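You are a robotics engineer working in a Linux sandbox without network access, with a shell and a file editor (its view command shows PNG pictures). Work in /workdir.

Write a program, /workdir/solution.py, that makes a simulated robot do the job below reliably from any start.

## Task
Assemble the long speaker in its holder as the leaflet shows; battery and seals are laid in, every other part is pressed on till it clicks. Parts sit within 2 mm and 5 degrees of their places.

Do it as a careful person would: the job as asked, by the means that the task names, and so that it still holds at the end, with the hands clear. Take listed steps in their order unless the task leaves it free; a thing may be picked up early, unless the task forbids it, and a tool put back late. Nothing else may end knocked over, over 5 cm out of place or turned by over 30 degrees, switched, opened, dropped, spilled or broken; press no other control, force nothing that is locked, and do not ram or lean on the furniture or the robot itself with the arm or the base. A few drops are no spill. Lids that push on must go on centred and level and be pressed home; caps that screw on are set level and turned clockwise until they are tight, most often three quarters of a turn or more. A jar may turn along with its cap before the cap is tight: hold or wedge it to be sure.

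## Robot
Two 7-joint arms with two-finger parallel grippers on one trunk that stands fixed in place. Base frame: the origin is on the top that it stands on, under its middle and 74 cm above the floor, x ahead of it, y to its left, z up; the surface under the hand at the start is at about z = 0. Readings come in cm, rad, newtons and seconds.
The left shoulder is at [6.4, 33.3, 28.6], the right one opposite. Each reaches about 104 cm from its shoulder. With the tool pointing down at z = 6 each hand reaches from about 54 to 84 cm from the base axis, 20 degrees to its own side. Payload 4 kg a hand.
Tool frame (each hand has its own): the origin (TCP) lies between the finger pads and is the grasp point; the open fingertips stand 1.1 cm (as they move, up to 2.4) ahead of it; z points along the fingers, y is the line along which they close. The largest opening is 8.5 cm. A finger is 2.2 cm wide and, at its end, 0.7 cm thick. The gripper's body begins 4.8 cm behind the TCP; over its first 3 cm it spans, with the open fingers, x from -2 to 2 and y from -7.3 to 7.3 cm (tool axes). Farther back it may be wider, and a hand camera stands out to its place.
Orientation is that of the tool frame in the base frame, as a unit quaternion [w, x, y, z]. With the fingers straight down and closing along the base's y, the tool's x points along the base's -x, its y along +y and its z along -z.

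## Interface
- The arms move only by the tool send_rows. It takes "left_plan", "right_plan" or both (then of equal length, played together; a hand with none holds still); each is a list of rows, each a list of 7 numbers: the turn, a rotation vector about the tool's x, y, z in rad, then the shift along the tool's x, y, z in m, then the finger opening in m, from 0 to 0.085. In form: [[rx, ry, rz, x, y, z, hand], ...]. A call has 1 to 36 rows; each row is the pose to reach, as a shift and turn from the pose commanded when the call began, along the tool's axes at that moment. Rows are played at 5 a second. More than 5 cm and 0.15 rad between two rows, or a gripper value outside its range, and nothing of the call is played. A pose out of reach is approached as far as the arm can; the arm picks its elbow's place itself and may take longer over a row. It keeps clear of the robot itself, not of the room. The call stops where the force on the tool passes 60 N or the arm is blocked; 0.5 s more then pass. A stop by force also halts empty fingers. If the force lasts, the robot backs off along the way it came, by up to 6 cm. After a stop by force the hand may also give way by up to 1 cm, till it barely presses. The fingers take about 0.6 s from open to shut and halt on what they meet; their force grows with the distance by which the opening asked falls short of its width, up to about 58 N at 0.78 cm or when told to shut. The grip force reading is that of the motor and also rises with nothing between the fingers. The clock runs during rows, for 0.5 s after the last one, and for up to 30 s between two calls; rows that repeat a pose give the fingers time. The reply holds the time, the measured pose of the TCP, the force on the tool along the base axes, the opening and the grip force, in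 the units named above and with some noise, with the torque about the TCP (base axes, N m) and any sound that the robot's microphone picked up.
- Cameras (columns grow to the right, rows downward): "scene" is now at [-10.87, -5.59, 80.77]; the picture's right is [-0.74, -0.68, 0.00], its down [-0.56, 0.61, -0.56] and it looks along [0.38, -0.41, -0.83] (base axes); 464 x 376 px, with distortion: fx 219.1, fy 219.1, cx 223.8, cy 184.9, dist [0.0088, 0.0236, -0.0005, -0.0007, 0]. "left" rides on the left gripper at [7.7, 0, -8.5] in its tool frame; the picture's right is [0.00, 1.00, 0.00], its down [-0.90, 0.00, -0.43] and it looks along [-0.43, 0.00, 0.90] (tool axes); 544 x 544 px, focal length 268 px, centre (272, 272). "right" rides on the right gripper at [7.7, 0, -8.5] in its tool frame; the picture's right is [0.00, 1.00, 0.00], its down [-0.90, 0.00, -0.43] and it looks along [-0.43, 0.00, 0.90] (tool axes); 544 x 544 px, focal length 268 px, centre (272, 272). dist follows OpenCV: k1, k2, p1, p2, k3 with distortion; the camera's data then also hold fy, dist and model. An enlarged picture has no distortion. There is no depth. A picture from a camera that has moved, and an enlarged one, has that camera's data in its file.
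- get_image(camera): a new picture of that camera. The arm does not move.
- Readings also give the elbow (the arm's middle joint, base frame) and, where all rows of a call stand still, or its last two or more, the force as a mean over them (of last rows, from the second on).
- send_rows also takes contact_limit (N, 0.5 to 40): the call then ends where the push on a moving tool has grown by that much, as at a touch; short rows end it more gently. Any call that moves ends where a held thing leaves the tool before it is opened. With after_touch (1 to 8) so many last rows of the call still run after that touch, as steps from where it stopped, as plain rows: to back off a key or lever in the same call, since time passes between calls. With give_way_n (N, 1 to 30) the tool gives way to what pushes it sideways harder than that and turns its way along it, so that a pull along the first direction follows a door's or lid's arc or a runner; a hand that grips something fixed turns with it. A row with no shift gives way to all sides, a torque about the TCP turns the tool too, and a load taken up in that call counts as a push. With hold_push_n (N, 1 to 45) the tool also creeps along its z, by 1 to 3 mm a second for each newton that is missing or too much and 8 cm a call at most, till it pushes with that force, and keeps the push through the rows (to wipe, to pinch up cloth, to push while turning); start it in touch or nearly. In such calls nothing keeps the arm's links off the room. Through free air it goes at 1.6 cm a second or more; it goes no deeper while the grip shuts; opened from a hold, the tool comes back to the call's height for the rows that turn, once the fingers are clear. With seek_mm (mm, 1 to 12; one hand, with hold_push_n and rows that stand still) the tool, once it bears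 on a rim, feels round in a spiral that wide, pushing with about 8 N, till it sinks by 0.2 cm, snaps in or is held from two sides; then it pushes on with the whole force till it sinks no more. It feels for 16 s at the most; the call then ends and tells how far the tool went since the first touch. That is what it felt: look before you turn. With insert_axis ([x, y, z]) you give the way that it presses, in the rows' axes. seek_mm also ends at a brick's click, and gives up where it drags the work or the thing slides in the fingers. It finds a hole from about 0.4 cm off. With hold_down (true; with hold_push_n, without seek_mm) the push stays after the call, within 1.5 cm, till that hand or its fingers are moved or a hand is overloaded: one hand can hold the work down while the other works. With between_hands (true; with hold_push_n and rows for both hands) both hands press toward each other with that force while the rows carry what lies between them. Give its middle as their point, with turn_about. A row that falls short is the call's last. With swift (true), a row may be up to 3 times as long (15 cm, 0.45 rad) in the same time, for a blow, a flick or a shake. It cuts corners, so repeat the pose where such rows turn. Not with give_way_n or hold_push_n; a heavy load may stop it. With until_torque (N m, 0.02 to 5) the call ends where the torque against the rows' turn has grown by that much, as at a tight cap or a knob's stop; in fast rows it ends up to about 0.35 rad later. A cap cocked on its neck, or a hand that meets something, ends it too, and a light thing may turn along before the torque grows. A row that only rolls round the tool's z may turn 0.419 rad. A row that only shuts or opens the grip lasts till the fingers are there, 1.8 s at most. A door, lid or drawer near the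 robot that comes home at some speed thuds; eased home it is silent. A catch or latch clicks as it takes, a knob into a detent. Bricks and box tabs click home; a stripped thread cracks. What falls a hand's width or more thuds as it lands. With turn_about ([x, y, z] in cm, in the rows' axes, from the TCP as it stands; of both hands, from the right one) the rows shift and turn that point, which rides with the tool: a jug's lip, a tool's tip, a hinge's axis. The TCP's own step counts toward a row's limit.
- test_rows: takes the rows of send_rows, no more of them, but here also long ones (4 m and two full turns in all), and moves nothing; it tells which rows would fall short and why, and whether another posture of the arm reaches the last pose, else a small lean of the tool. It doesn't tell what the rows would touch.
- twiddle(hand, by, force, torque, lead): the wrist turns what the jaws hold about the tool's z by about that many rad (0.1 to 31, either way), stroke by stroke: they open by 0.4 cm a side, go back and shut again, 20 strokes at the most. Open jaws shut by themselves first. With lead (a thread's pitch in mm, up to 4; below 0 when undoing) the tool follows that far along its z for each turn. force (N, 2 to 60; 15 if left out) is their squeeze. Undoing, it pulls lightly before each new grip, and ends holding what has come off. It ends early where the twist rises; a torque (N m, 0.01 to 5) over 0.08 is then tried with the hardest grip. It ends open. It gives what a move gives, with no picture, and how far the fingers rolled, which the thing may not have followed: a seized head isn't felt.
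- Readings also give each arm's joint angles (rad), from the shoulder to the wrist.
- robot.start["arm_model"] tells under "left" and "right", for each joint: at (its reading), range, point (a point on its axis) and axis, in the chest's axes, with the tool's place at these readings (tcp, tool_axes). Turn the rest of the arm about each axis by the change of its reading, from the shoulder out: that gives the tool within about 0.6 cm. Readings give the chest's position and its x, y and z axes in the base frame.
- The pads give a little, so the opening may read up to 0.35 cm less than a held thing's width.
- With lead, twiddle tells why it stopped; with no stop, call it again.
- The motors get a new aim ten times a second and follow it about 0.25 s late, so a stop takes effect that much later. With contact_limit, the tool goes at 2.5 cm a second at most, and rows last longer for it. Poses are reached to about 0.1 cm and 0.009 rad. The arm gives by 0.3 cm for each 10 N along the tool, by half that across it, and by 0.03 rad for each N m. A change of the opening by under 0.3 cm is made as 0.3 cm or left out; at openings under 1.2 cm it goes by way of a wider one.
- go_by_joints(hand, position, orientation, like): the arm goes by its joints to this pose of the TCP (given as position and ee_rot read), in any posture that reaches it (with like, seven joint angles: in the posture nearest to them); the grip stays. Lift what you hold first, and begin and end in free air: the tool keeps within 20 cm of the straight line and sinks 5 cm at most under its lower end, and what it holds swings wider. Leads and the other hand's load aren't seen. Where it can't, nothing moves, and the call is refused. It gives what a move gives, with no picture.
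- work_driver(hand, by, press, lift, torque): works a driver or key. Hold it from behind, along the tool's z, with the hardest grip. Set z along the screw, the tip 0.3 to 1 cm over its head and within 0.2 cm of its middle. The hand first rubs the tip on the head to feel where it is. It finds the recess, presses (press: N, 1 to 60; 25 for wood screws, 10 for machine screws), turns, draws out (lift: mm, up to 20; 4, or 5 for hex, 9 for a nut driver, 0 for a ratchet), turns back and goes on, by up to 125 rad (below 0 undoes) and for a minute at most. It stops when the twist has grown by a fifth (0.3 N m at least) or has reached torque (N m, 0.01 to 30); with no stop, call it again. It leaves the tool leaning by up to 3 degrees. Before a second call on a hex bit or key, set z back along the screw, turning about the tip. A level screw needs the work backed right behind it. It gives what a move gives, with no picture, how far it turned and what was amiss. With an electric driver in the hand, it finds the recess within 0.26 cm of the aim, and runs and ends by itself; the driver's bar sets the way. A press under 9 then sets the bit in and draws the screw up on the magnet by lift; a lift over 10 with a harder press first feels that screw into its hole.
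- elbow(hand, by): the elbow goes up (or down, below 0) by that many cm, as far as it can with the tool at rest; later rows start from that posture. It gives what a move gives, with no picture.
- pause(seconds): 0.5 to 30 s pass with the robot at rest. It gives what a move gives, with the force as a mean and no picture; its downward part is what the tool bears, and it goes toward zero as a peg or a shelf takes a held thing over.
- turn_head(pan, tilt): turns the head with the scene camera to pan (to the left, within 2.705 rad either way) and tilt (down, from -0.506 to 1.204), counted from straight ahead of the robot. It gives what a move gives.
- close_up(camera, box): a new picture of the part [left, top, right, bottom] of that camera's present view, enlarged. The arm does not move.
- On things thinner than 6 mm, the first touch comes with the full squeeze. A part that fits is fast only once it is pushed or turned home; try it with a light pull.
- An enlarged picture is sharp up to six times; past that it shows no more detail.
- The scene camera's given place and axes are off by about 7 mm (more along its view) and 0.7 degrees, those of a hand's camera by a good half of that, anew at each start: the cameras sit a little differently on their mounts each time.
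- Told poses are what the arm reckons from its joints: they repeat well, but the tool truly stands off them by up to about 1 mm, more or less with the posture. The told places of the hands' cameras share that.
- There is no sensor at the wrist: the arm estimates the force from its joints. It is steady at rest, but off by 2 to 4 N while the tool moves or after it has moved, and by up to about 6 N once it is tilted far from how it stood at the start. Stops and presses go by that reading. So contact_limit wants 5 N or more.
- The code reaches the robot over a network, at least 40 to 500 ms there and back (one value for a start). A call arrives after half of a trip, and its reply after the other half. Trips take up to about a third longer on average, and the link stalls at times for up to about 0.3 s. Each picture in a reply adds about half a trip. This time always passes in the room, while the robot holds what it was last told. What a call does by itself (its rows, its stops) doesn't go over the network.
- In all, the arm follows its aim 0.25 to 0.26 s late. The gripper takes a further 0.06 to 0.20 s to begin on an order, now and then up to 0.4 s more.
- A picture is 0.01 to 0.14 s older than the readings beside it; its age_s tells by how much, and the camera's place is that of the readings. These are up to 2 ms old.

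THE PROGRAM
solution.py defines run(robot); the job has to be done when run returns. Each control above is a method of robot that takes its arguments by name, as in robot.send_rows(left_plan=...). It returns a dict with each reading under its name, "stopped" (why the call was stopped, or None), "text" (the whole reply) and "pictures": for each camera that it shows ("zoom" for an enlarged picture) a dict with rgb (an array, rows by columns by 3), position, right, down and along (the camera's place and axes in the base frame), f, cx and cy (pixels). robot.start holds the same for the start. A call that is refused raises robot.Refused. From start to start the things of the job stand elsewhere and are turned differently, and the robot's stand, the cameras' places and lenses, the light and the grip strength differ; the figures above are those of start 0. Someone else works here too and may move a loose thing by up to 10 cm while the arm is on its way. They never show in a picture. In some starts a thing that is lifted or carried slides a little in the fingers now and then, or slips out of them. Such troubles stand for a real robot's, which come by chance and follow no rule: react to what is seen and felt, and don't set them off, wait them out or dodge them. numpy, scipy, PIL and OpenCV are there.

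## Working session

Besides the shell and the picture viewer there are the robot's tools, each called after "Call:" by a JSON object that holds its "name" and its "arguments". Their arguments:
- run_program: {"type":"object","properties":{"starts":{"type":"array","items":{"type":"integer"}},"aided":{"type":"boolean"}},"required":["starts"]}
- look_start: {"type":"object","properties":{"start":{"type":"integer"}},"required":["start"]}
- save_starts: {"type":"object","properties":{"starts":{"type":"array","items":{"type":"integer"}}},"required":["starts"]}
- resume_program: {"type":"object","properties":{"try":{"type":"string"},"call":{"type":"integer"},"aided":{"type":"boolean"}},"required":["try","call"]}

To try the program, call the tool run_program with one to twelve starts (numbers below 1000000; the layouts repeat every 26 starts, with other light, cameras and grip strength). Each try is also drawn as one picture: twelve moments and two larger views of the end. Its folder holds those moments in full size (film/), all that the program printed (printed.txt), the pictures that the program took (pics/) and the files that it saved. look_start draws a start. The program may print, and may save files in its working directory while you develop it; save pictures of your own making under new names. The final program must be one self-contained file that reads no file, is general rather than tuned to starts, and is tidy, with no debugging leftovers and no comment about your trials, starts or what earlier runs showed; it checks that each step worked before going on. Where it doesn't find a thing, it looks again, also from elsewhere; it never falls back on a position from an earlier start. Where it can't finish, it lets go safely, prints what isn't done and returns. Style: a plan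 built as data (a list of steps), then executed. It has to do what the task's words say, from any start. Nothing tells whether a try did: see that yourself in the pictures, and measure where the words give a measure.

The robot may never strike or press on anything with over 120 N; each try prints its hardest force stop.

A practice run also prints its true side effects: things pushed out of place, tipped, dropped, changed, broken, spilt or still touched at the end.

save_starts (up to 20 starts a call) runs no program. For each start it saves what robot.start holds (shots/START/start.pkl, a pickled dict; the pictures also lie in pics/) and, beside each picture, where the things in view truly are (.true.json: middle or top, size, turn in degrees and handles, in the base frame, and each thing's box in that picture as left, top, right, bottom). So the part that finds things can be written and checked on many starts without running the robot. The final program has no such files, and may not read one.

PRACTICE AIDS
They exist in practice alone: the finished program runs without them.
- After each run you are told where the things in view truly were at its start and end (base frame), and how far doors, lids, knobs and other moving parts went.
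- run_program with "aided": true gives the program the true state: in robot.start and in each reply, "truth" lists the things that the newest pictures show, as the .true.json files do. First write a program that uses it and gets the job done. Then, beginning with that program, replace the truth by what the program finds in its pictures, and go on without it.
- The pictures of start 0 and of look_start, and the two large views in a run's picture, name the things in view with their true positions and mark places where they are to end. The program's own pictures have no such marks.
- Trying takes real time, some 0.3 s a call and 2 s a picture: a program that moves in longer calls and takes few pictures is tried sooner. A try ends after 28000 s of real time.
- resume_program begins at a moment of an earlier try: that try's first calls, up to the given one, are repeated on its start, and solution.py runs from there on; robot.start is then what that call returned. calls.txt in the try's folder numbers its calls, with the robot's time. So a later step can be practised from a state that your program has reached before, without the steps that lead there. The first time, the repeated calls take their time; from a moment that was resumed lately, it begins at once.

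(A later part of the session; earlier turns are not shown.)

```bash
cd /workdir; sed -n 268,408p src/h_job.py
```

```text
        if found.match > 0.4:
            self.shell = found.frame
            scene.move_shell(found.frame)
        return found.match > 0.4

    def sight_seat(self, step):
        """The frame of a part that lies at the step's seat, and how far it is aside and above; none where none does."""
        scene, shape = self.scene, step.kind.shape
        self.hand.set_opening(WIDE_OPEN)
        self.sight_shell(step, (assembly if shape.radius < 6 else in_holder)(scene.done), scene.shell @ pose(step.seat))
        seat = self.shell @ pose(step.seat)
        view = self.hand.look_at(shape, seat, 0.8, [(assembly(scene.done), scene.shell)])
        found = find([view], shape, seat, (0.15, 0.15, 0.15, 0.05, 0.05, 0.03 * (step.kind.turns != ROUND)))
        if found.match < 0.45 or not (colours_fit(view, shape, found.frame) or view.evidence(shape, found.frame) > 0.55):
            return None, np.inf, np.inf
        errors = carry(inverse(seat) @ found.frame, shape.corners * (0.8, 0.8, 0)) - shape.corners * (0.8, 0.8, 0)
        return found.frame, np.linalg.norm(errors[:, :2], axis=1).max(), errors[:, 2].max()

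    # -- choosing holds

    def bother(self, hold):
        """What a hold costs wherever it is used: more with the idle hand, and where the like has failed."""
        return hold.cost + 1.5 * (hold.side != self.hand.side) + 1.2 * sum(map(hold.resembles, self.failed_holds)) ** 2

    def ranked(self, kind, grips, strain_of):
        """The feasible holds with their costs, the cheapest first."""
        costs = {hold: self.bother(hold) + strain_of(hold)[0] for hold in holds_of(kind, grips)}
        return {hold: costs[hold] for hold in sorted(costs, key=costs.get) if costs[hold] < np.inf}

    def ways_to_seat(self, step, part):
        """Ways to pick an upright part: for its seat at once, or to regrip it at a spot."""
        scene, kind = self.scene, part.kind
        picking = self.ranked(kind, kind.grips, lambda hold: scene.pick_strain(hold, part, twins(kind, part.frame)))
        seating = self.ranked(kind, kind.grips, lambda hold: scene.seat_strain(hold, step, part))
        frames = {hold: scene.pick_strain(hold, part, twins(kind, part.frame))[1] for hold in picking}
        ways = [Way(seating[hold] + picking[hold], part, frames[hold], hold) for hold in seating if hold in picking]
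        pairs = [(picking[first] + 2 * seating[second] + REGRIP_COST, first, second)
                 for first in list(picking)[:3] for second in list(seating)[:2]]
        for cost, first, second in sorted(pairs, key=lambda pair: pair[0]):
            if all(cost < way.cost for way in ways) and (spot := scene.spot_for(part, first, second=second)) is not None:
                ways.append(Way(cost, part, frames[first], first, spot))
        return ways

    def ways_to_right(self, part):
        """A way to pick a part however it lies: to turn it towards upright, or to lay it where that can be done.

        On the holder a sure grip matters more than a quick turn.
        """
        scene, kind, frame = self.scene, part.kind, part.frame
        haste = 0.15 if part.on_holder else 1.0
        plans = [(self.bother(hold) + haste * unfinished(lean_of(kind, turned), lean_of(kind, frame)), hold, turned)
                 for hold in grabs(kind, frame) for turned in (turned_up(kind, frame, hold), frame)]
        plans.sort(key=lambda plan: plan[0])
        handiest = next((hold for _, hold, _ in plans if straddles(kind, frame, hold)), None)
        for hopeful in (True, False):
            strains = ((scene.pick_strain(hold, part, [frame])[0], cost, hold, turned) for cost, hold, turned in plans
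                       if (turned is not frame) == hopeful and straddles(kind, frame, hold))
            feasible = [(cost + strain + 8 * drop, hold, lie)
                        for strain, cost, hold, turned in islice((entry for entry in strains if entry[0] < np.inf), 25)
                        for lie, drop in [landing(kind, turned, hold)]]
            for cost, hold, lie in sorted(feasible, key=lambda entry: entry[0])[:4]:
                stuck = lean_of(kind, lie) > max(lean_of(kind, frame) - 0.5, 0.45)
                if (spot := scene.spot_for(part, hold, lie, handiest if stuck else None)) is not None:
                    return [Way(cost + REGRIP_COST, part, frame, hold, spot)]
        return []

    def ways_to_clear(self, part):
        """Ways to take a neighbour away that lies close to the part."""
        scene, ways, balls = self.scene, [], placed(part.frame, balls_of(part.kind.shape))

        def close(other, frame):
            return frame is None or clearance(balls, [(other.kind.shape, frame)]) < 2

        for other in scene.loose:
            if other is not part and other.view is None and close(other, other.frame):
                frames = twins(other.kind, other.frame)
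                picking = self.ranked(other.kind, other.kind.grips, lambda hold: scene.pick_strain(hold, other, frames))
                ways += [Way(CLEARING_COST + picking[hold], other, scene.pick_strain(hold, other, frames)[1], hold, spot)
                         for hold in list(picking)[:2] if not close(other, spot := scene.spot_for(other, hold))]
        return ways

    def choose(self, step):
        """The handiest way to get on with a part for the step, if there is one; a part that has fallen comes first."""
        ways, parts = [], self.scene.parts(step.kind)
        for part in [part for part in parts if part.view] or parts:
            ways += tilt_of(part.frame) < UPRIGHT and self.ways_to_seat(step, part) or self.ways_to_right(part)
            ways += [] if part.doubtful else self.ways_to_clear(part)
        return min(ways, key=lambda way: way.cost, default=None)

    # -- handling parts

    def hover_over(self, part, side, opening, tool):
        """Brings the hand over a tool pose at the part, and makes sure where the holder is if that is near."""
        scene, hand = self.scene, self.bring(side, opening, shifted(tool, HOVER * UP))
        if HOLDER.box.outside(carry(inverse(scene.shell), part.middle)) < 2:
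            scene.align(hand.look_at(HOLDER, scene.shell, 0))
        return hand

    def inspect(self, way):
        """Brings the hand over the part and looks at it; tells whether it lies as the hold needs it to."""
        scene, part, kind, self.hold = self.scene, way.part, way.part.kind, way.hold
        opening = np.clip(way.hold.grip.width + 2.5, 5.0 if part.view else 0.0, WIDE_OPEN)
        hand = self.hover_over(part, way.hold.side, opening, way.frame @ way.hold.tool)
        if part.on_holder:
            found = Fit(part.frame, 1.0)
        else:
            view = hand.look_at(kind.shape, way.frame, 1.0, scene.things(part))
            found = identify(view, kind, part.middle, (part.view, way.frame)) if part.view else locate(view, kind, way.frame)
        if found.match < (0.33 if part.view and not part.doubtful else 0.4):
            scene.decoys += [part.frame] if part.doubtful else []
            scene.loose.remove(part)
            raise Trouble("it is no longer where it was")
        part.frame = twin_like(kind, found.frame, way.frame) if part.view else on_table(found.frame)
        part.frame, part.doubtful = min(ways_up(kind, part.frame), key=lambda frame: tilt_of(frame) > np.pi - 0.5), False
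        return (angle_between(part.frame, way.frame) < 0.2 and (way.spot is not None or tilt_of(part.frame) < UPRIGHT)
                and scene.pick_strain(way.hold, part, [part.frame], 0.08)[0] < np.inf)

    def take(self, part, hold):
        """Closes the fingers on the part that the hand is over."""
        hand, grip, tool = self.hand, hold.grip, part.frame @ hold.tool
        hand.opening = grip.opening
        depth = carry(part.frame, part.kind.shape.skin)[:, 2].max() - bottom(tool, gripper_balls(grip.opening))
        hand.go(shifted(tool, (depth + 0.5) * UP), contact_limit=15)
        if hand.follow([tool, tool], 0.4, contact_limit=10) and hand.pose[2, 3] > tool[2, 3] + 0.2:
            raise Trouble("the fingers meet something")
        hand.set_opening(grip.width - grip.squeeze)
        while not grip.seats and hand.width < hand.opening + 0.12 and hand.opening > max(grip.width - 1.5, 0.2):
            hand.set_opening(hand.opening - 0.4)
        hand.part, hand.held, self.picked_from = part, inverse(hand.pose) @ part.frame, part.frame
        part.view, part.on_holder = None, False
        hand.feel_part()

    def sight_held(self, leeway):
        """Finds how the part really lies in the hand, and tells whether it has slid; a small one then has to be laid down."""
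        hand, part, shape = self.hand, self.hand.part, self.hand.part.kind.shape
        view, pads = hand.look_at(shape, part.frame, 0.6), hand.pose @ pose((0, 0, tip_ahead(hand.width) - 0.3))
        steady = fit([view], shape, part.frame, leeway, pads)
        moved = find([view], shape, part.frame, (0.25, leeway[1] + 0.025, 0.25, 0.01, 0.08, 0.02), pads)
        slid = moved.match > steady.match + 0.1 and view.apart(shape, steady.frame, moved.frame) > 0.12
        part.frame = moved.frame if slid else steady.frame
        hand.held = inverse(hand.pose) @ part.frame
```

```bash
cd /workdir; cat src/b_models.py; cat src/g_scene.py
```

```text
# ---------------------------------------------------------------- the speaker and its parts

BOTH = (1, -1)
ALONG, ACROSS = 0.0, np.pi / 2


@dataclass(frozen=True)
class Grip:
    """Where the fingers take a part: at (x, y), closing in a direction, on faces between two heights.

    They come down wider than the part by the gape, and let go by opening by the slack and sliding along x. A grip that
    cannot seat the part only moves it. It holds as long as the hand's lean is between two angles.
    """
    x: float
    direction: float
    width: float
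    low: float
    high: float
    slack: float = 0.5
    squeeze: float = 0.4
    slide: float = 0.0
    drop: float = 0.0
    seats: bool = True
    y: float = 0.0
    cost: float = 0.0
    leans: tuple = (0.0, 1.0)
    gape: float = 0.7

    @property
    def opening(self):
        return round(self.width + self.gape, 2)


def tips(x, opening, height, *directions):
    """Ways to set the fingertips on top of a part."""
    return tuple(Grip(x, direction, opening, height, height + 0.05, slack=0) for direction in directions)


@dataclass(frozen=True, eq=False)
class Kind:
    """A kind of part; it is the same in so many turns about its upright axis, and if reversible upside down too.

    A domed one has the same outline either way up, but a rounded top and a flat underside.
    """
    name: str
    shape: Shape
    turns: int
    grips: tuple
    presses: tuple
    reversible: bool = False
    domed: bool = False


ROUND = 24

FITTINGS = Shape(
    0.08,
    *(Block(x, 0, 0.25, 1.6, 1.2, 1.9, edges="top") for x in (-8.375, -1.625)),
    *(Block(x, 1.3 * side, 0.8, 0.3, 1.2, 1.9, edges="top") for x in (-7.2, -3.6) for side in BOTH),
    *(rod(x, 1.7 * side, 0.8, 1.2, 1.8, edges="top") for x in (1.2, 6.4, 8.4) for side in BOTH))

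CAVITY = Block(0, 0, 18.4, 5, 1.2, 4.8, 0.2, edges="top")
THICK_WALLS = Shape(50.0, Block(0, 0, 24, 11, 0, 4.8, holes=(CAVITY,)))

SHELL = Shape(
    0.12,
    Block(0, 0, 19, 5.6, 0.8, 4.8, 0.5, edges="top", holes=(CAVITY,)),
    Block(0, 0, 19, 5.6, 0.8, 1.2, 0.5, edges=""),
    *FITTINGS.blocks)

HOLDER = Shape(
    0.2,
    Block(0, 0, 23.6, 9.6, 0, 0.8, edges="top"),
    *(Block(6.5 * end, 3.41 * side, 2.95, 1.15, 0.8, 2.6, bevel=0.15, colour="blue") for end in BOTH for side in BOTH),
    *(Block(10.11 * end, 0, 1.15, 2.95, 0.8, 2.6, bevel=0.15, colour="blue") for end in BOTH),
    *(rod(11 * end, 4 * side, size, 0.8, 0.85, edges="") for size in (0.25, 0.75) for end in BOTH for side in BOTH))

SHELL_IN_HOLDER = Shape(0.15, *SHELL.blocks, *HOLDER.blocks)

BATTERY = Kind("battery", Shape(
    0.08,
    Block(0, 0, 6.4, 2.2, 0, 1.6, 0.3, 0.3, colour="blue"),
    *(Block(2.4 * end, 0, 0.002, 2.22, 0.3, 1.3, edges="side") for end in BOTH),
    *(Block(2.4 * end, 0, 0.002, 1.7, 1.5, 1.62, edges="top") for end in BOTH)),
    2, (Grip(2.75, ACROSS, 2.2, 0.8, 1.6, slack=0.1, slide=2.3),
        Grip(0, ACROSS, 2.2, 0.3, 1.4, seats=False), Grip(0, ALONG, 6.4, 0.3, 1.4, seats=False),
        Grip(0, ALONG, 6.4, 0.8, 1.6, seats=False)),
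    tips(0, 0, 1.6, ALONG, ACROSS), reversible=True)

CLIP = Kind("clip", Shape(
    0.05,
    Block(0, 0, 1.4, 2.9, 1.0, 1.3, bevel=0.06, edges="top side", colour="white"),
    Block(0, 0, 1.4, 2.3, 1.0, 1.3, edges="foot"),
    *(Block(0, 1.3 * side, 1.4, 0.3, 0, 1.0, edges="foot side") for side in BOTH)),
    2, (Grip(0, ALONG, 1.4, 0.62, 1.3, drop=0.3), Grip(0, ACROSS, 2.9, 0.5, 1.3, seats=False, cost=1)),
    tips(0, 0, 1.3, ALONG, ACROSS))

BOARD = Kind("board", Shape(
    0.08,
    Block(0, 0, 8.2, 4.4, 0, 0.16, colour="green",
          holes=(rod(-3.6, -1.7, 0.47, 0, 0.16, edges="top"), rod(1.6, 1.7, 0.47, 0, 0.16, edges="top"))),
    Block(-2.7, 0, 1.8, 0.8, 0.16, 0.56),
    *(Block(0.2 + 0.3525 * fin, 0, 0.19, 1.6, 0.16, 1.56, edges="top") for fin in range(-2, 3)),
    Block(0.2, 0, 1.56, 1.56, 0.16, 1.45, edges=""),
    *(Block(2.8, y, 1.2, 1.2, 0.16, 0.86, edges="top") for y in (1.1, -1.5)),
    rod(2.8, 1.1, 0.6, 0.86, 4.35, bevel=0.12, edges="top side"),
    rod(2.8, -1.5, 0.6, 0.86, 4.15, bevel=0.12, edges="top side"),
    *(rod(x, y, 0.56, 0.85, 0.86, edges="top") for x, y in ((-1.2, 1.6), (-0.4, 1.7), (0.4, -1.7)))),
    1, (Grip(0.2, ACROSS, 1.6, 0.96, 1.56, slack=0.4), Grip(0.2, ALONG, 1.6, 0.96, 1.56, slack=0.4)),
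    tips(0.2, 0, 1.56, ALONG, ACROSS))

MODULE = Kind("module", Shape(
    0.05,
    Block(0, 0, 2.4, 1.4, 0.4, 0.6, edges="top side", colour="red"),
    Block(0, 0, 2.4, 0.9, 0.4, 0.5, edges="foot"),
    *(Block(0, 0.575 * side, 2.4, 0.25, 0, 0.4, edges="foot side") for side in BOTH),
    Block(0, 0, 1.6, 1.15, 0.6, 1.0, edges="top side")),
    2, (Grip(0, ACROSS, 1.4, 0.03, 0.6), Grip(0, ALONG, 2.4, 0.03, 0.6, seats=False)),
    tips(0, 0, 1.0, ALONG, ACROSS))

BAFFLE = Kind("baffle", Shape(
    0.1,
    Block(0, 0, 19, 5.6, 0.6, 1.0, 0.5, colour="black",
          holes=(*(rod(x, 0, 3.3, 0.6, 1.0, edges="foot") for x in (-6.6, 2.8)), rod(-1.9, 0, 2.85, 0.6, 1.0),
                 *(rod(7.6, y, 0.78, 0.6, 1.0) for y in (1.1, -1.5)))),
    *(rod(x, 0, 3.6, 1.0, 1.35, edges="top", holes=(rod(x, 0, 3.3, 1.0, 1.35, edges="top"),)) for x in (-6.6, 2.8)),
    *(rod(x, 2.3 * side, 0.32, 1.0, 1.7, edges="") for x in (-9, 5.2) for side in BOTH),
    *(Block(0, 2.325 * side, 17, 0.25, 0, 0.6, edges="") for side in BOTH)),
    1, (Grip(0.3, ACROSS, 5.6, 0.45, 1.0, slack=0.8),
        *(Grip(5 * end, ACROSS, 5.6, 0.3, 1.0, seats=False, cost=3) for end in BOTH)),
    tips(0.3, 3.8, 1.0, ACROSS))

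SEAL = Kind("seal", Shape(
    0.06,
    rod(0, 0, 4.4, 0, 0.4, colour="orange", holes=(rod(0, 0, 3.7, 0, 0.4),))),
    ROUND, (Grip(1.88, ALONG, 0.65, -0.06, 0.4, slack=0.7, squeeze=0.65, drop=0.42, leans=(0, 0.1)),
            Grip(2.03, ALONG, 0.65, -0.06, 0.1, slack=0.7, squeeze=0.65, drop=0.42, leans=(0.3, 0.7), cost=2)),
    tips(0, 3.4, 0.4, ALONG), reversible=True)

DRIVER = Kind("driver", Shape(
    0.06,
    rod(0, 0, 4.4, 1.87, 2.37, colour="black"),
    rod(0, 0, 3.22, 2.37, 2.4, edges="top", holes=(rod(0, 0, 2.5, 2.36, 2.38, edges="top"),)),
    rod(0, 0, 1.0, 2.37, 2.45, edges="", colour="copper"),
    rod(0, 0, 3.2, 1.6, 1.87, edges="foot"),
    rod(0, 0, 2.7, 1.3, 1.6, edges=""),
    rod(0, 0, 2.2, 0, 1.3, edges="foot side")),
    ROUND, (Grip(0, ALONG, 4.4, 1.75, 2.37),), tips(0, 3.3, 2.37, ALONG))

DISC = Kind("bass disc", Shape(
    0.06,
    rod(0, 0, 3.6, 0.5, 0.9, colour="black"),
    rod(0, 0, 2.2, 0.9, 1.6, bevel=0.08, edges="top side"),
    rod(0, 0, 2.75, 0, 0.5)),
    ROUND, (Grip(0, ALONG, 2.2, 1.0, 1.55),), tips(0, 0, 1.6, ALONG))

BUTTON = Kind("button", Shape(0.04, rod(0, 0, 1.4, 0, 1.1, bevel=0.08, colour="orange")),
              ROUND, (Grip(0, ALONG, 1.4, 0.25, 1.05),), tips(0, 0, 1.1, ALONG), domed=True)

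KNOB = Kind("knob", Shape(0.05, rod(0, 0, 1.97, 0, 1.5, bevel=0.1, colour="black")),
            ROUND, (Grip(0, ALONG, 2.0, 0.4, 1.45),), tips(0, 0, 1.5, ALONG), domed=True)

GRILLE = Kind("grille", Shape(
    0.1,
    Block(0, 0, 15.2, 5.6, 0, 1.6, 0.5, holes=(Block(0, 0, 14.6, 5.0, 0, 1.35, 0.2, edges="foot"),)),
    Block(0, 0, 14.6, 5.0, 1.35, 1.45, 0.2, edges="foot"),
    Block(0, 0, 14.8, 5.2, 1.45, 1.6, edges="", colour="white", holes=(Block(0, 0, 14.36, 4.76, 1.5, 1.6, edges="top"),)),
    Block(0, 0, 14.36, 4.76, 1.45, 1.5, edges="", colour="black")),
    2, (Grip(0, ACROSS, 5.6, 0.4, 1.6, slack=0.8),
        *(Grip(x, ACROSS, 5.6, 0.3, 1.6, seats=False, cost=3) for x in (3, 5.8))),
    tips(0, 4.4, 1.6, ACROSS))

KINDS = GRILLE, BAFFLE, BOARD, BATTERY, SEAL, DRIVER, DISC, MODULE, BUTTON, KNOB, CLIP


# ---------------------------------------------------------------- the gripper

WIDE_OPEN = 8.5
DOWN = np.diag([-1.0, 1.0, -1.0])
MOUNT = pose((7.7, 0, -8.44), Rotation.from_euler("zy", (np.pi / 2, -0.4459)).as_matrix())


def tip_ahead(opening):
    """How far the fingertips stand ahead of the tool's origin."""
    return np.sqrt(33.05 - (opening / 2 - 0.57) ** 2) - 3.3


@cache
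def gripper_shape(opening):
    """What the gripper hides from its own camera."""
    half, tip = opening / 2, tip_ahead(opening)
    fingers = [Block(0, side * (half + inner + thick / 2), wide, thick, tip - foot, tip - top, edges="")
               for side in BOTH
               for wide, inner, thick, top, foot in ((2.2, 0, 0.7, 0, 3.8), (1.5, 0.7, 0.7, 0.6, 3.8),
                                                     (2.8, 0.1, 3.4, 3.7, 6.5), (4.0, -0.3, 4.5, 5.5, 9.0))]
    return Shape(1.0, *fingers, Block(0, 0, 2.4, 8, -12, -4.8, edges=""), rod(0, 0, 7.6, -12, -7.2, edges=""))


@cache
def gripper_balls(opening):
    """Balls (x, y, z, radius) in the tool's frame that cover the hand and keep it clear of things."""
    half, tip = opening / 2, tip_ahead(opening)
    pads = [(x, y, back, 0) for x in np.linspace(-1.1, 1.1, 5) for y in (0.12, 0.72) for back in (0, 0.5, 1.2, 2.0, 3.0)]
    carriers = [(x, 1.33, back, 0) for x in (-0.75, 0, 0.75) for back in (1.0, 1.7, 2.4, 3.1, 3.7)]
    knuckles = [(x, y, back, radius) for x in (-0.5, 0.5)
                for y, back, radius in ((1.2, 4.7, 0.9), (2.3, 5.3, 1.1), (2.0, 7.0, 1.8), (1.5, 9.0, 2.0))]
    fingers = [(x, side * (half + y), tip - back, radius) for x, y, back, radius in pads + carriers + knuckles
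               for side in BOTH]
    body = [(0, 0, -7.3, 2.6), (0, 4.6, -9.5, 2.6), (0, -4.6, -9.5, 2.6), (8.2, 0, -9.8, 3.6), (5, 0, -12.5, 3.0),
            *((0, 0, -z, 4.8) for z in (12, 16, 20, 24, 28, 31))]
    return np.array(fingers + body)


class FingerEdges:
    """Edges of the wide open gripper that its own camera sees."""
    LINES = (((1.1, 4.88, -2.5), (1.1, 4.88, 0.4)), ((1.1, 4.39, -2.5), (1.1, 4.39, 0.4)),
             ((-1.1, 4.25, -2.4), (-1.1, 4.25, 0.4)), ((1.1, 4.45, -2.62), (1.1, 4.8, -2.62)),
             ((0.95, 4.4, 0.94), (0.95, 4.8, 0.94)), ((1.13, 0.85, -4.87), (1.13, 1.4, -4.87)),
             ((1.13, 0.1, -5.045), (1.13, 0.7, -4.895)))

    def __init__(self):
        ends = np.array([np.multiply(line, (1, side, 1)) for line in self.LINES for side in BOTH])
        share = np.linspace(0, 1, 16)[:, None, None]
        self.points = (ends[:, 0] * (1 - share) + ends[:, 1] * share).reshape(-1, 3)
        self.directions = np.tile(unit(ends[:, 1] - ends[:, 0]), (len(share), 1))

    def edges_seen(self, eye):
        return self.points, self.directions


# ---------------------------------------------------------------- the plan

@dataclass(frozen=True)
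class Step:
    """A part and its seat (x, y, z of its underside) in the shell's frame.

    Once it is less than entry over the seat it is past every edge that could catch it. A part that does not click is
    only laid in; a ring goes over a collar of the given radius.
    """
    name: str
    kind: Kind
    seat: tuple
    entry: float
    free_along: bool = False
    clicks: bool = True
    collar: float = 0.0


PLAN = [
    Step("battery", BATTERY, (-5.0, 0, 1.2), 0.35, clicks=False),
    Step("battery clip", CLIP, (-3.6, 0, 1.9), 0.3, free_along=True),
    Step("board", BOARD, (4.8, 0, 1.8), 0.35),
    Step("module", MODULE, (2.1, 0, 1.96), 0.27, free_along=True),
    Step("baffle", BAFFLE, (0, 0, 4.23), 0.35),
    Step("first seal", SEAL, (-6.6, 0, 5.23), 0.55, clicks=False, collar=1.8),
    Step("second seal", SEAL, (2.8, 0, 5.23), 0.55, clicks=False, collar=1.8),
    Step("first driver", DRIVER, (-6.6, 0, 3.78), 0.45),
    Step("second driver", DRIVER, (2.8, 0, 3.78), 0.45),
    Step("bass disc", DISC, (-1.9, 0, 4.73), 0.3),
    Step("button", BUTTON, (7.6, -1.5, 5.35), 0.4),
    Step("knob", KNOB, (7.6, 1.1, 5.35), 0.4),
    Step("grille", GRILLE, (-1.9, 0, 5.23), 0.35),
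]


@cache
def assembly(steps):
    """The shell with the parts of these steps in their seats."""
    return Shape(0.1, *SHELL.blocks, *(block.moved(*step.seat) for step in steps for block in step.kind.shape.blocks))


@cache
def in_holder(steps):
    return Shape(0.15, *assembly(steps).blocks, *HOLDER.blocks)


# ---------------------------------------------------------------- what lies where

REGRIP_COST, CLEARING_COST = 5.0, 20.0
UPRIGHT = 0.04


@dataclass(eq=False)
class Part:
    """A loose part. One that has fallen keeps the view in which it was found; a doubtful one may be something else.

    One that was seen to be new on the holder needs no second look.
    """
    kind: Kind
    frame: np.ndarray
    view: View = None
    doubtful: bool = False
    on_holder: bool = False
    lost: bool = False

    @property
    def middle(self):
        return carry(self.frame, self.kind.shape.middle)


class Scene:
    """The furniture, the shell with the steps done so far, and the loose parts that have been seen."""

    def __init__(self):
        self.furniture = [(TRUNK, np.eye(4))]
        self.bench, self.shell = None, None
        self.loose, self.done, self.decoys = [], (), []

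    @property
    def todo(self):
        return PLAN[len(self.done):]

    def things(self, without=None):
        built = [] if self.shell is None else [(assembly(self.done), self.shell), (HOLDER, self.shell)]
        return self.furniture + built + [(part.kind.shape, part.frame) for part in self.loose if part is not without]

    def obstacles(self, without):
        """The things as a passing hand takes them: all but the furniture are solid boxes."""
        return self.furniture + [(shape.hull, frame) for shape, frame in self.things(without)[len(self.furniture):]]

    def parts(self, kind):
        return [part for part in self.loose if part.kind is kind]

    def missing(self, kind):
        return sum(step.kind is kind for step in self.todo) > len(self.parts(kind))

    def over_shell(self, place):
        return HOLDER.box.outside(carry(inverse(self.shell), place)) < 0

    def move_shell(self, frame):
        for part in self.loose:
            if part.on_holder:
                part.frame = on_table(frame) @ inverse(self.shell) @ part.frame
        self.shell = on_table(frame)

    def align(self, view):
        """Puts the shell where this view shows it, so that what else the view shows fits in with it."""
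        found = find([view], in_holder(self.done), self.shell, (0.25, 0.25, 0.02, 0, 0, 0.003), grain=0.08)
        if found.match > 0.45 and len(view.edges(in_holder(self.done), found.frame)[0]) > 80:
            self.move_shell(found.frame)

    def taken(self, kind, frame):
        """Whether something known lies at the frame that could be mistaken for a part of this kind."""
        seats = [self.shell @ pose(step.seat) for step in self.done if step.kind is kind]
        return any(gap(other, frame) < 1.2 for other in [*seats, *self.decoys, *(part.frame for part in self.loose)])

    def table_spots(self):
        """Places on the table where a part might lie."""
        spots = carry(self.bench, lattice(range(-30, 58, 3), range(-33, 41, 3)))
        fixed = [*self.furniture, (HOLDER, self.shell)]
        return spots[[clearance(np.array([[*spot[:2], 0.5, 0]]), fixed) > 0.2 for spot in spots]]

    def shell_spots(self):
        """Places on the holder and the shell where a part might have fallen, each as high as what is there."""
        spots = lattice(np.arange(-11, 11.1, 2.75), (-4.3, 0, 4.3)) + 0.8 * UP
        for block in assembly(self.done).blocks:
            spots[:, 2] = np.maximum(spots[:, 2], block.top * (block.outside(spots) < 0))
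        return carry(self.shell, spots)

    def free_frames(self, part, lie, room):
        """For each place on the table, the nearest first, the frames in which the part has that much room in that lie."""
        shape, things = part.kind.shape, self.things(part)
        places = carry(self.bench, lattice(range(-24, 41, 4), range(-24, 21, 4)))
        for place in sorted(places, key=lambda place: np.linalg.norm(place - [part.middle, self.shell[:3, 3]], axis=1).sum()):
            if clearance(as_balls([place]), things) > room:
                frames = [flat_pose(*place, yaw) @ lie for yaw in np.arange(0, 2 * np.pi, np.pi / 12)]
                yield [frame for frame in frames if clearance(placed(frame, balls_of(shape)), things) > room]

    def spot_for(self, part, first, lie=np.eye(4), second=None):
        """A frame at which the first hold can lay the part down in that lie, and the second can take it up."""
        things, start = self.things(part), joints_for(first.side, part.frame @ first.tool)
        for frames in chain(self.free_frames(part, lie, 2.8), self.free_frames(part, lie, 1.2)):
            for frame in sorted(frames, key=lambda frame: np.abs(joints_for(first.side, frame @ first.tool) - start).max()):
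                if best_twin(first, [frame], first.grip.width + 1.0, things, 0.8)[0] < 1.5 and (second is None or best_twin(
                        second, twins(part.kind, frame) if tilt_of(lie) < UPRIGHT else [frame],
                        second.grip.width + 1.0, things, 0.8)[0] < 1.5):
                    return frame
        return None

    def round_about(self, part):
        """The things as they hem a part in: the shell is solid from outside, and has thick walls from inside."""
        inside = CAVITY.outside(carry(inverse(self.shell), part.middle)) < 0
        return [*self.things(part), (THICK_WALLS if inside else SHELL.hull, self.shell)]

    def pick_strain(self, hold, part, frames, slack=0.0):
        """Loose things may be brushed aside for a pick, but not the shell or the holder."""
        needed = (-0.03 if self.over_shell(part.middle) else -0.3) - slack
        return best_twin(hold, frames, hold.grip.opening, self.round_about(part), needed)

    def slides(self, part):
        """Level shifts that the part has room for, each with the cost of taking it from there."""
        kind, things = part.kind, self.round_about(part)
        skin = carry(part.frame, kind.shape.skin[::len(kind.shape.skin) // 400 + 1]) + 0.15 * UP
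        touching = min(clearance(as_balls(skin), things), 0) - 0.06
        holds = [hold for hold in grabs(kind, part.frame) if hold.side == "left" and not hold.lean]
        holds = sorted((hold for hold in holds if straddles(kind, part.frame, hold)), key=lambda hold: hold.cost)[:60]
        hands = [(hold.cost, placed(part.frame @ hold.tool, gripper_balls(hold.grip.opening))) for hold in holds]
        for yaw in yaw_of(self.shell) + np.arange(0, 2 * np.pi, np.pi / 8):
            shifts = np.outer(np.arange(0.25, 5.1, 0.25), turn("z", yaw)[:, 0])
            for shift in list(takewhile(lambda shift: clearance(as_balls(skin + shift), things) > touching, shifts))[::-3]:
                yield shift, min((cost + 30 * max(0.2 - clearance(balls + np.r_[shift, 0], things), 0) for cost, balls in hands), default=0)

    def seat_strain(self, hold, step, part, wrist=None):
        if not hold.grip.seats:
            return np.inf, None
        frames = twins(step.kind, self.shell @ pose(step.seat + hold.grip.drop * UP))[:1 if hold.grip.slide else None]
        return best_twin(hold, frames, hold.grip.width + hold.grip.slack, self.things(part), -0.03, wrist)
```

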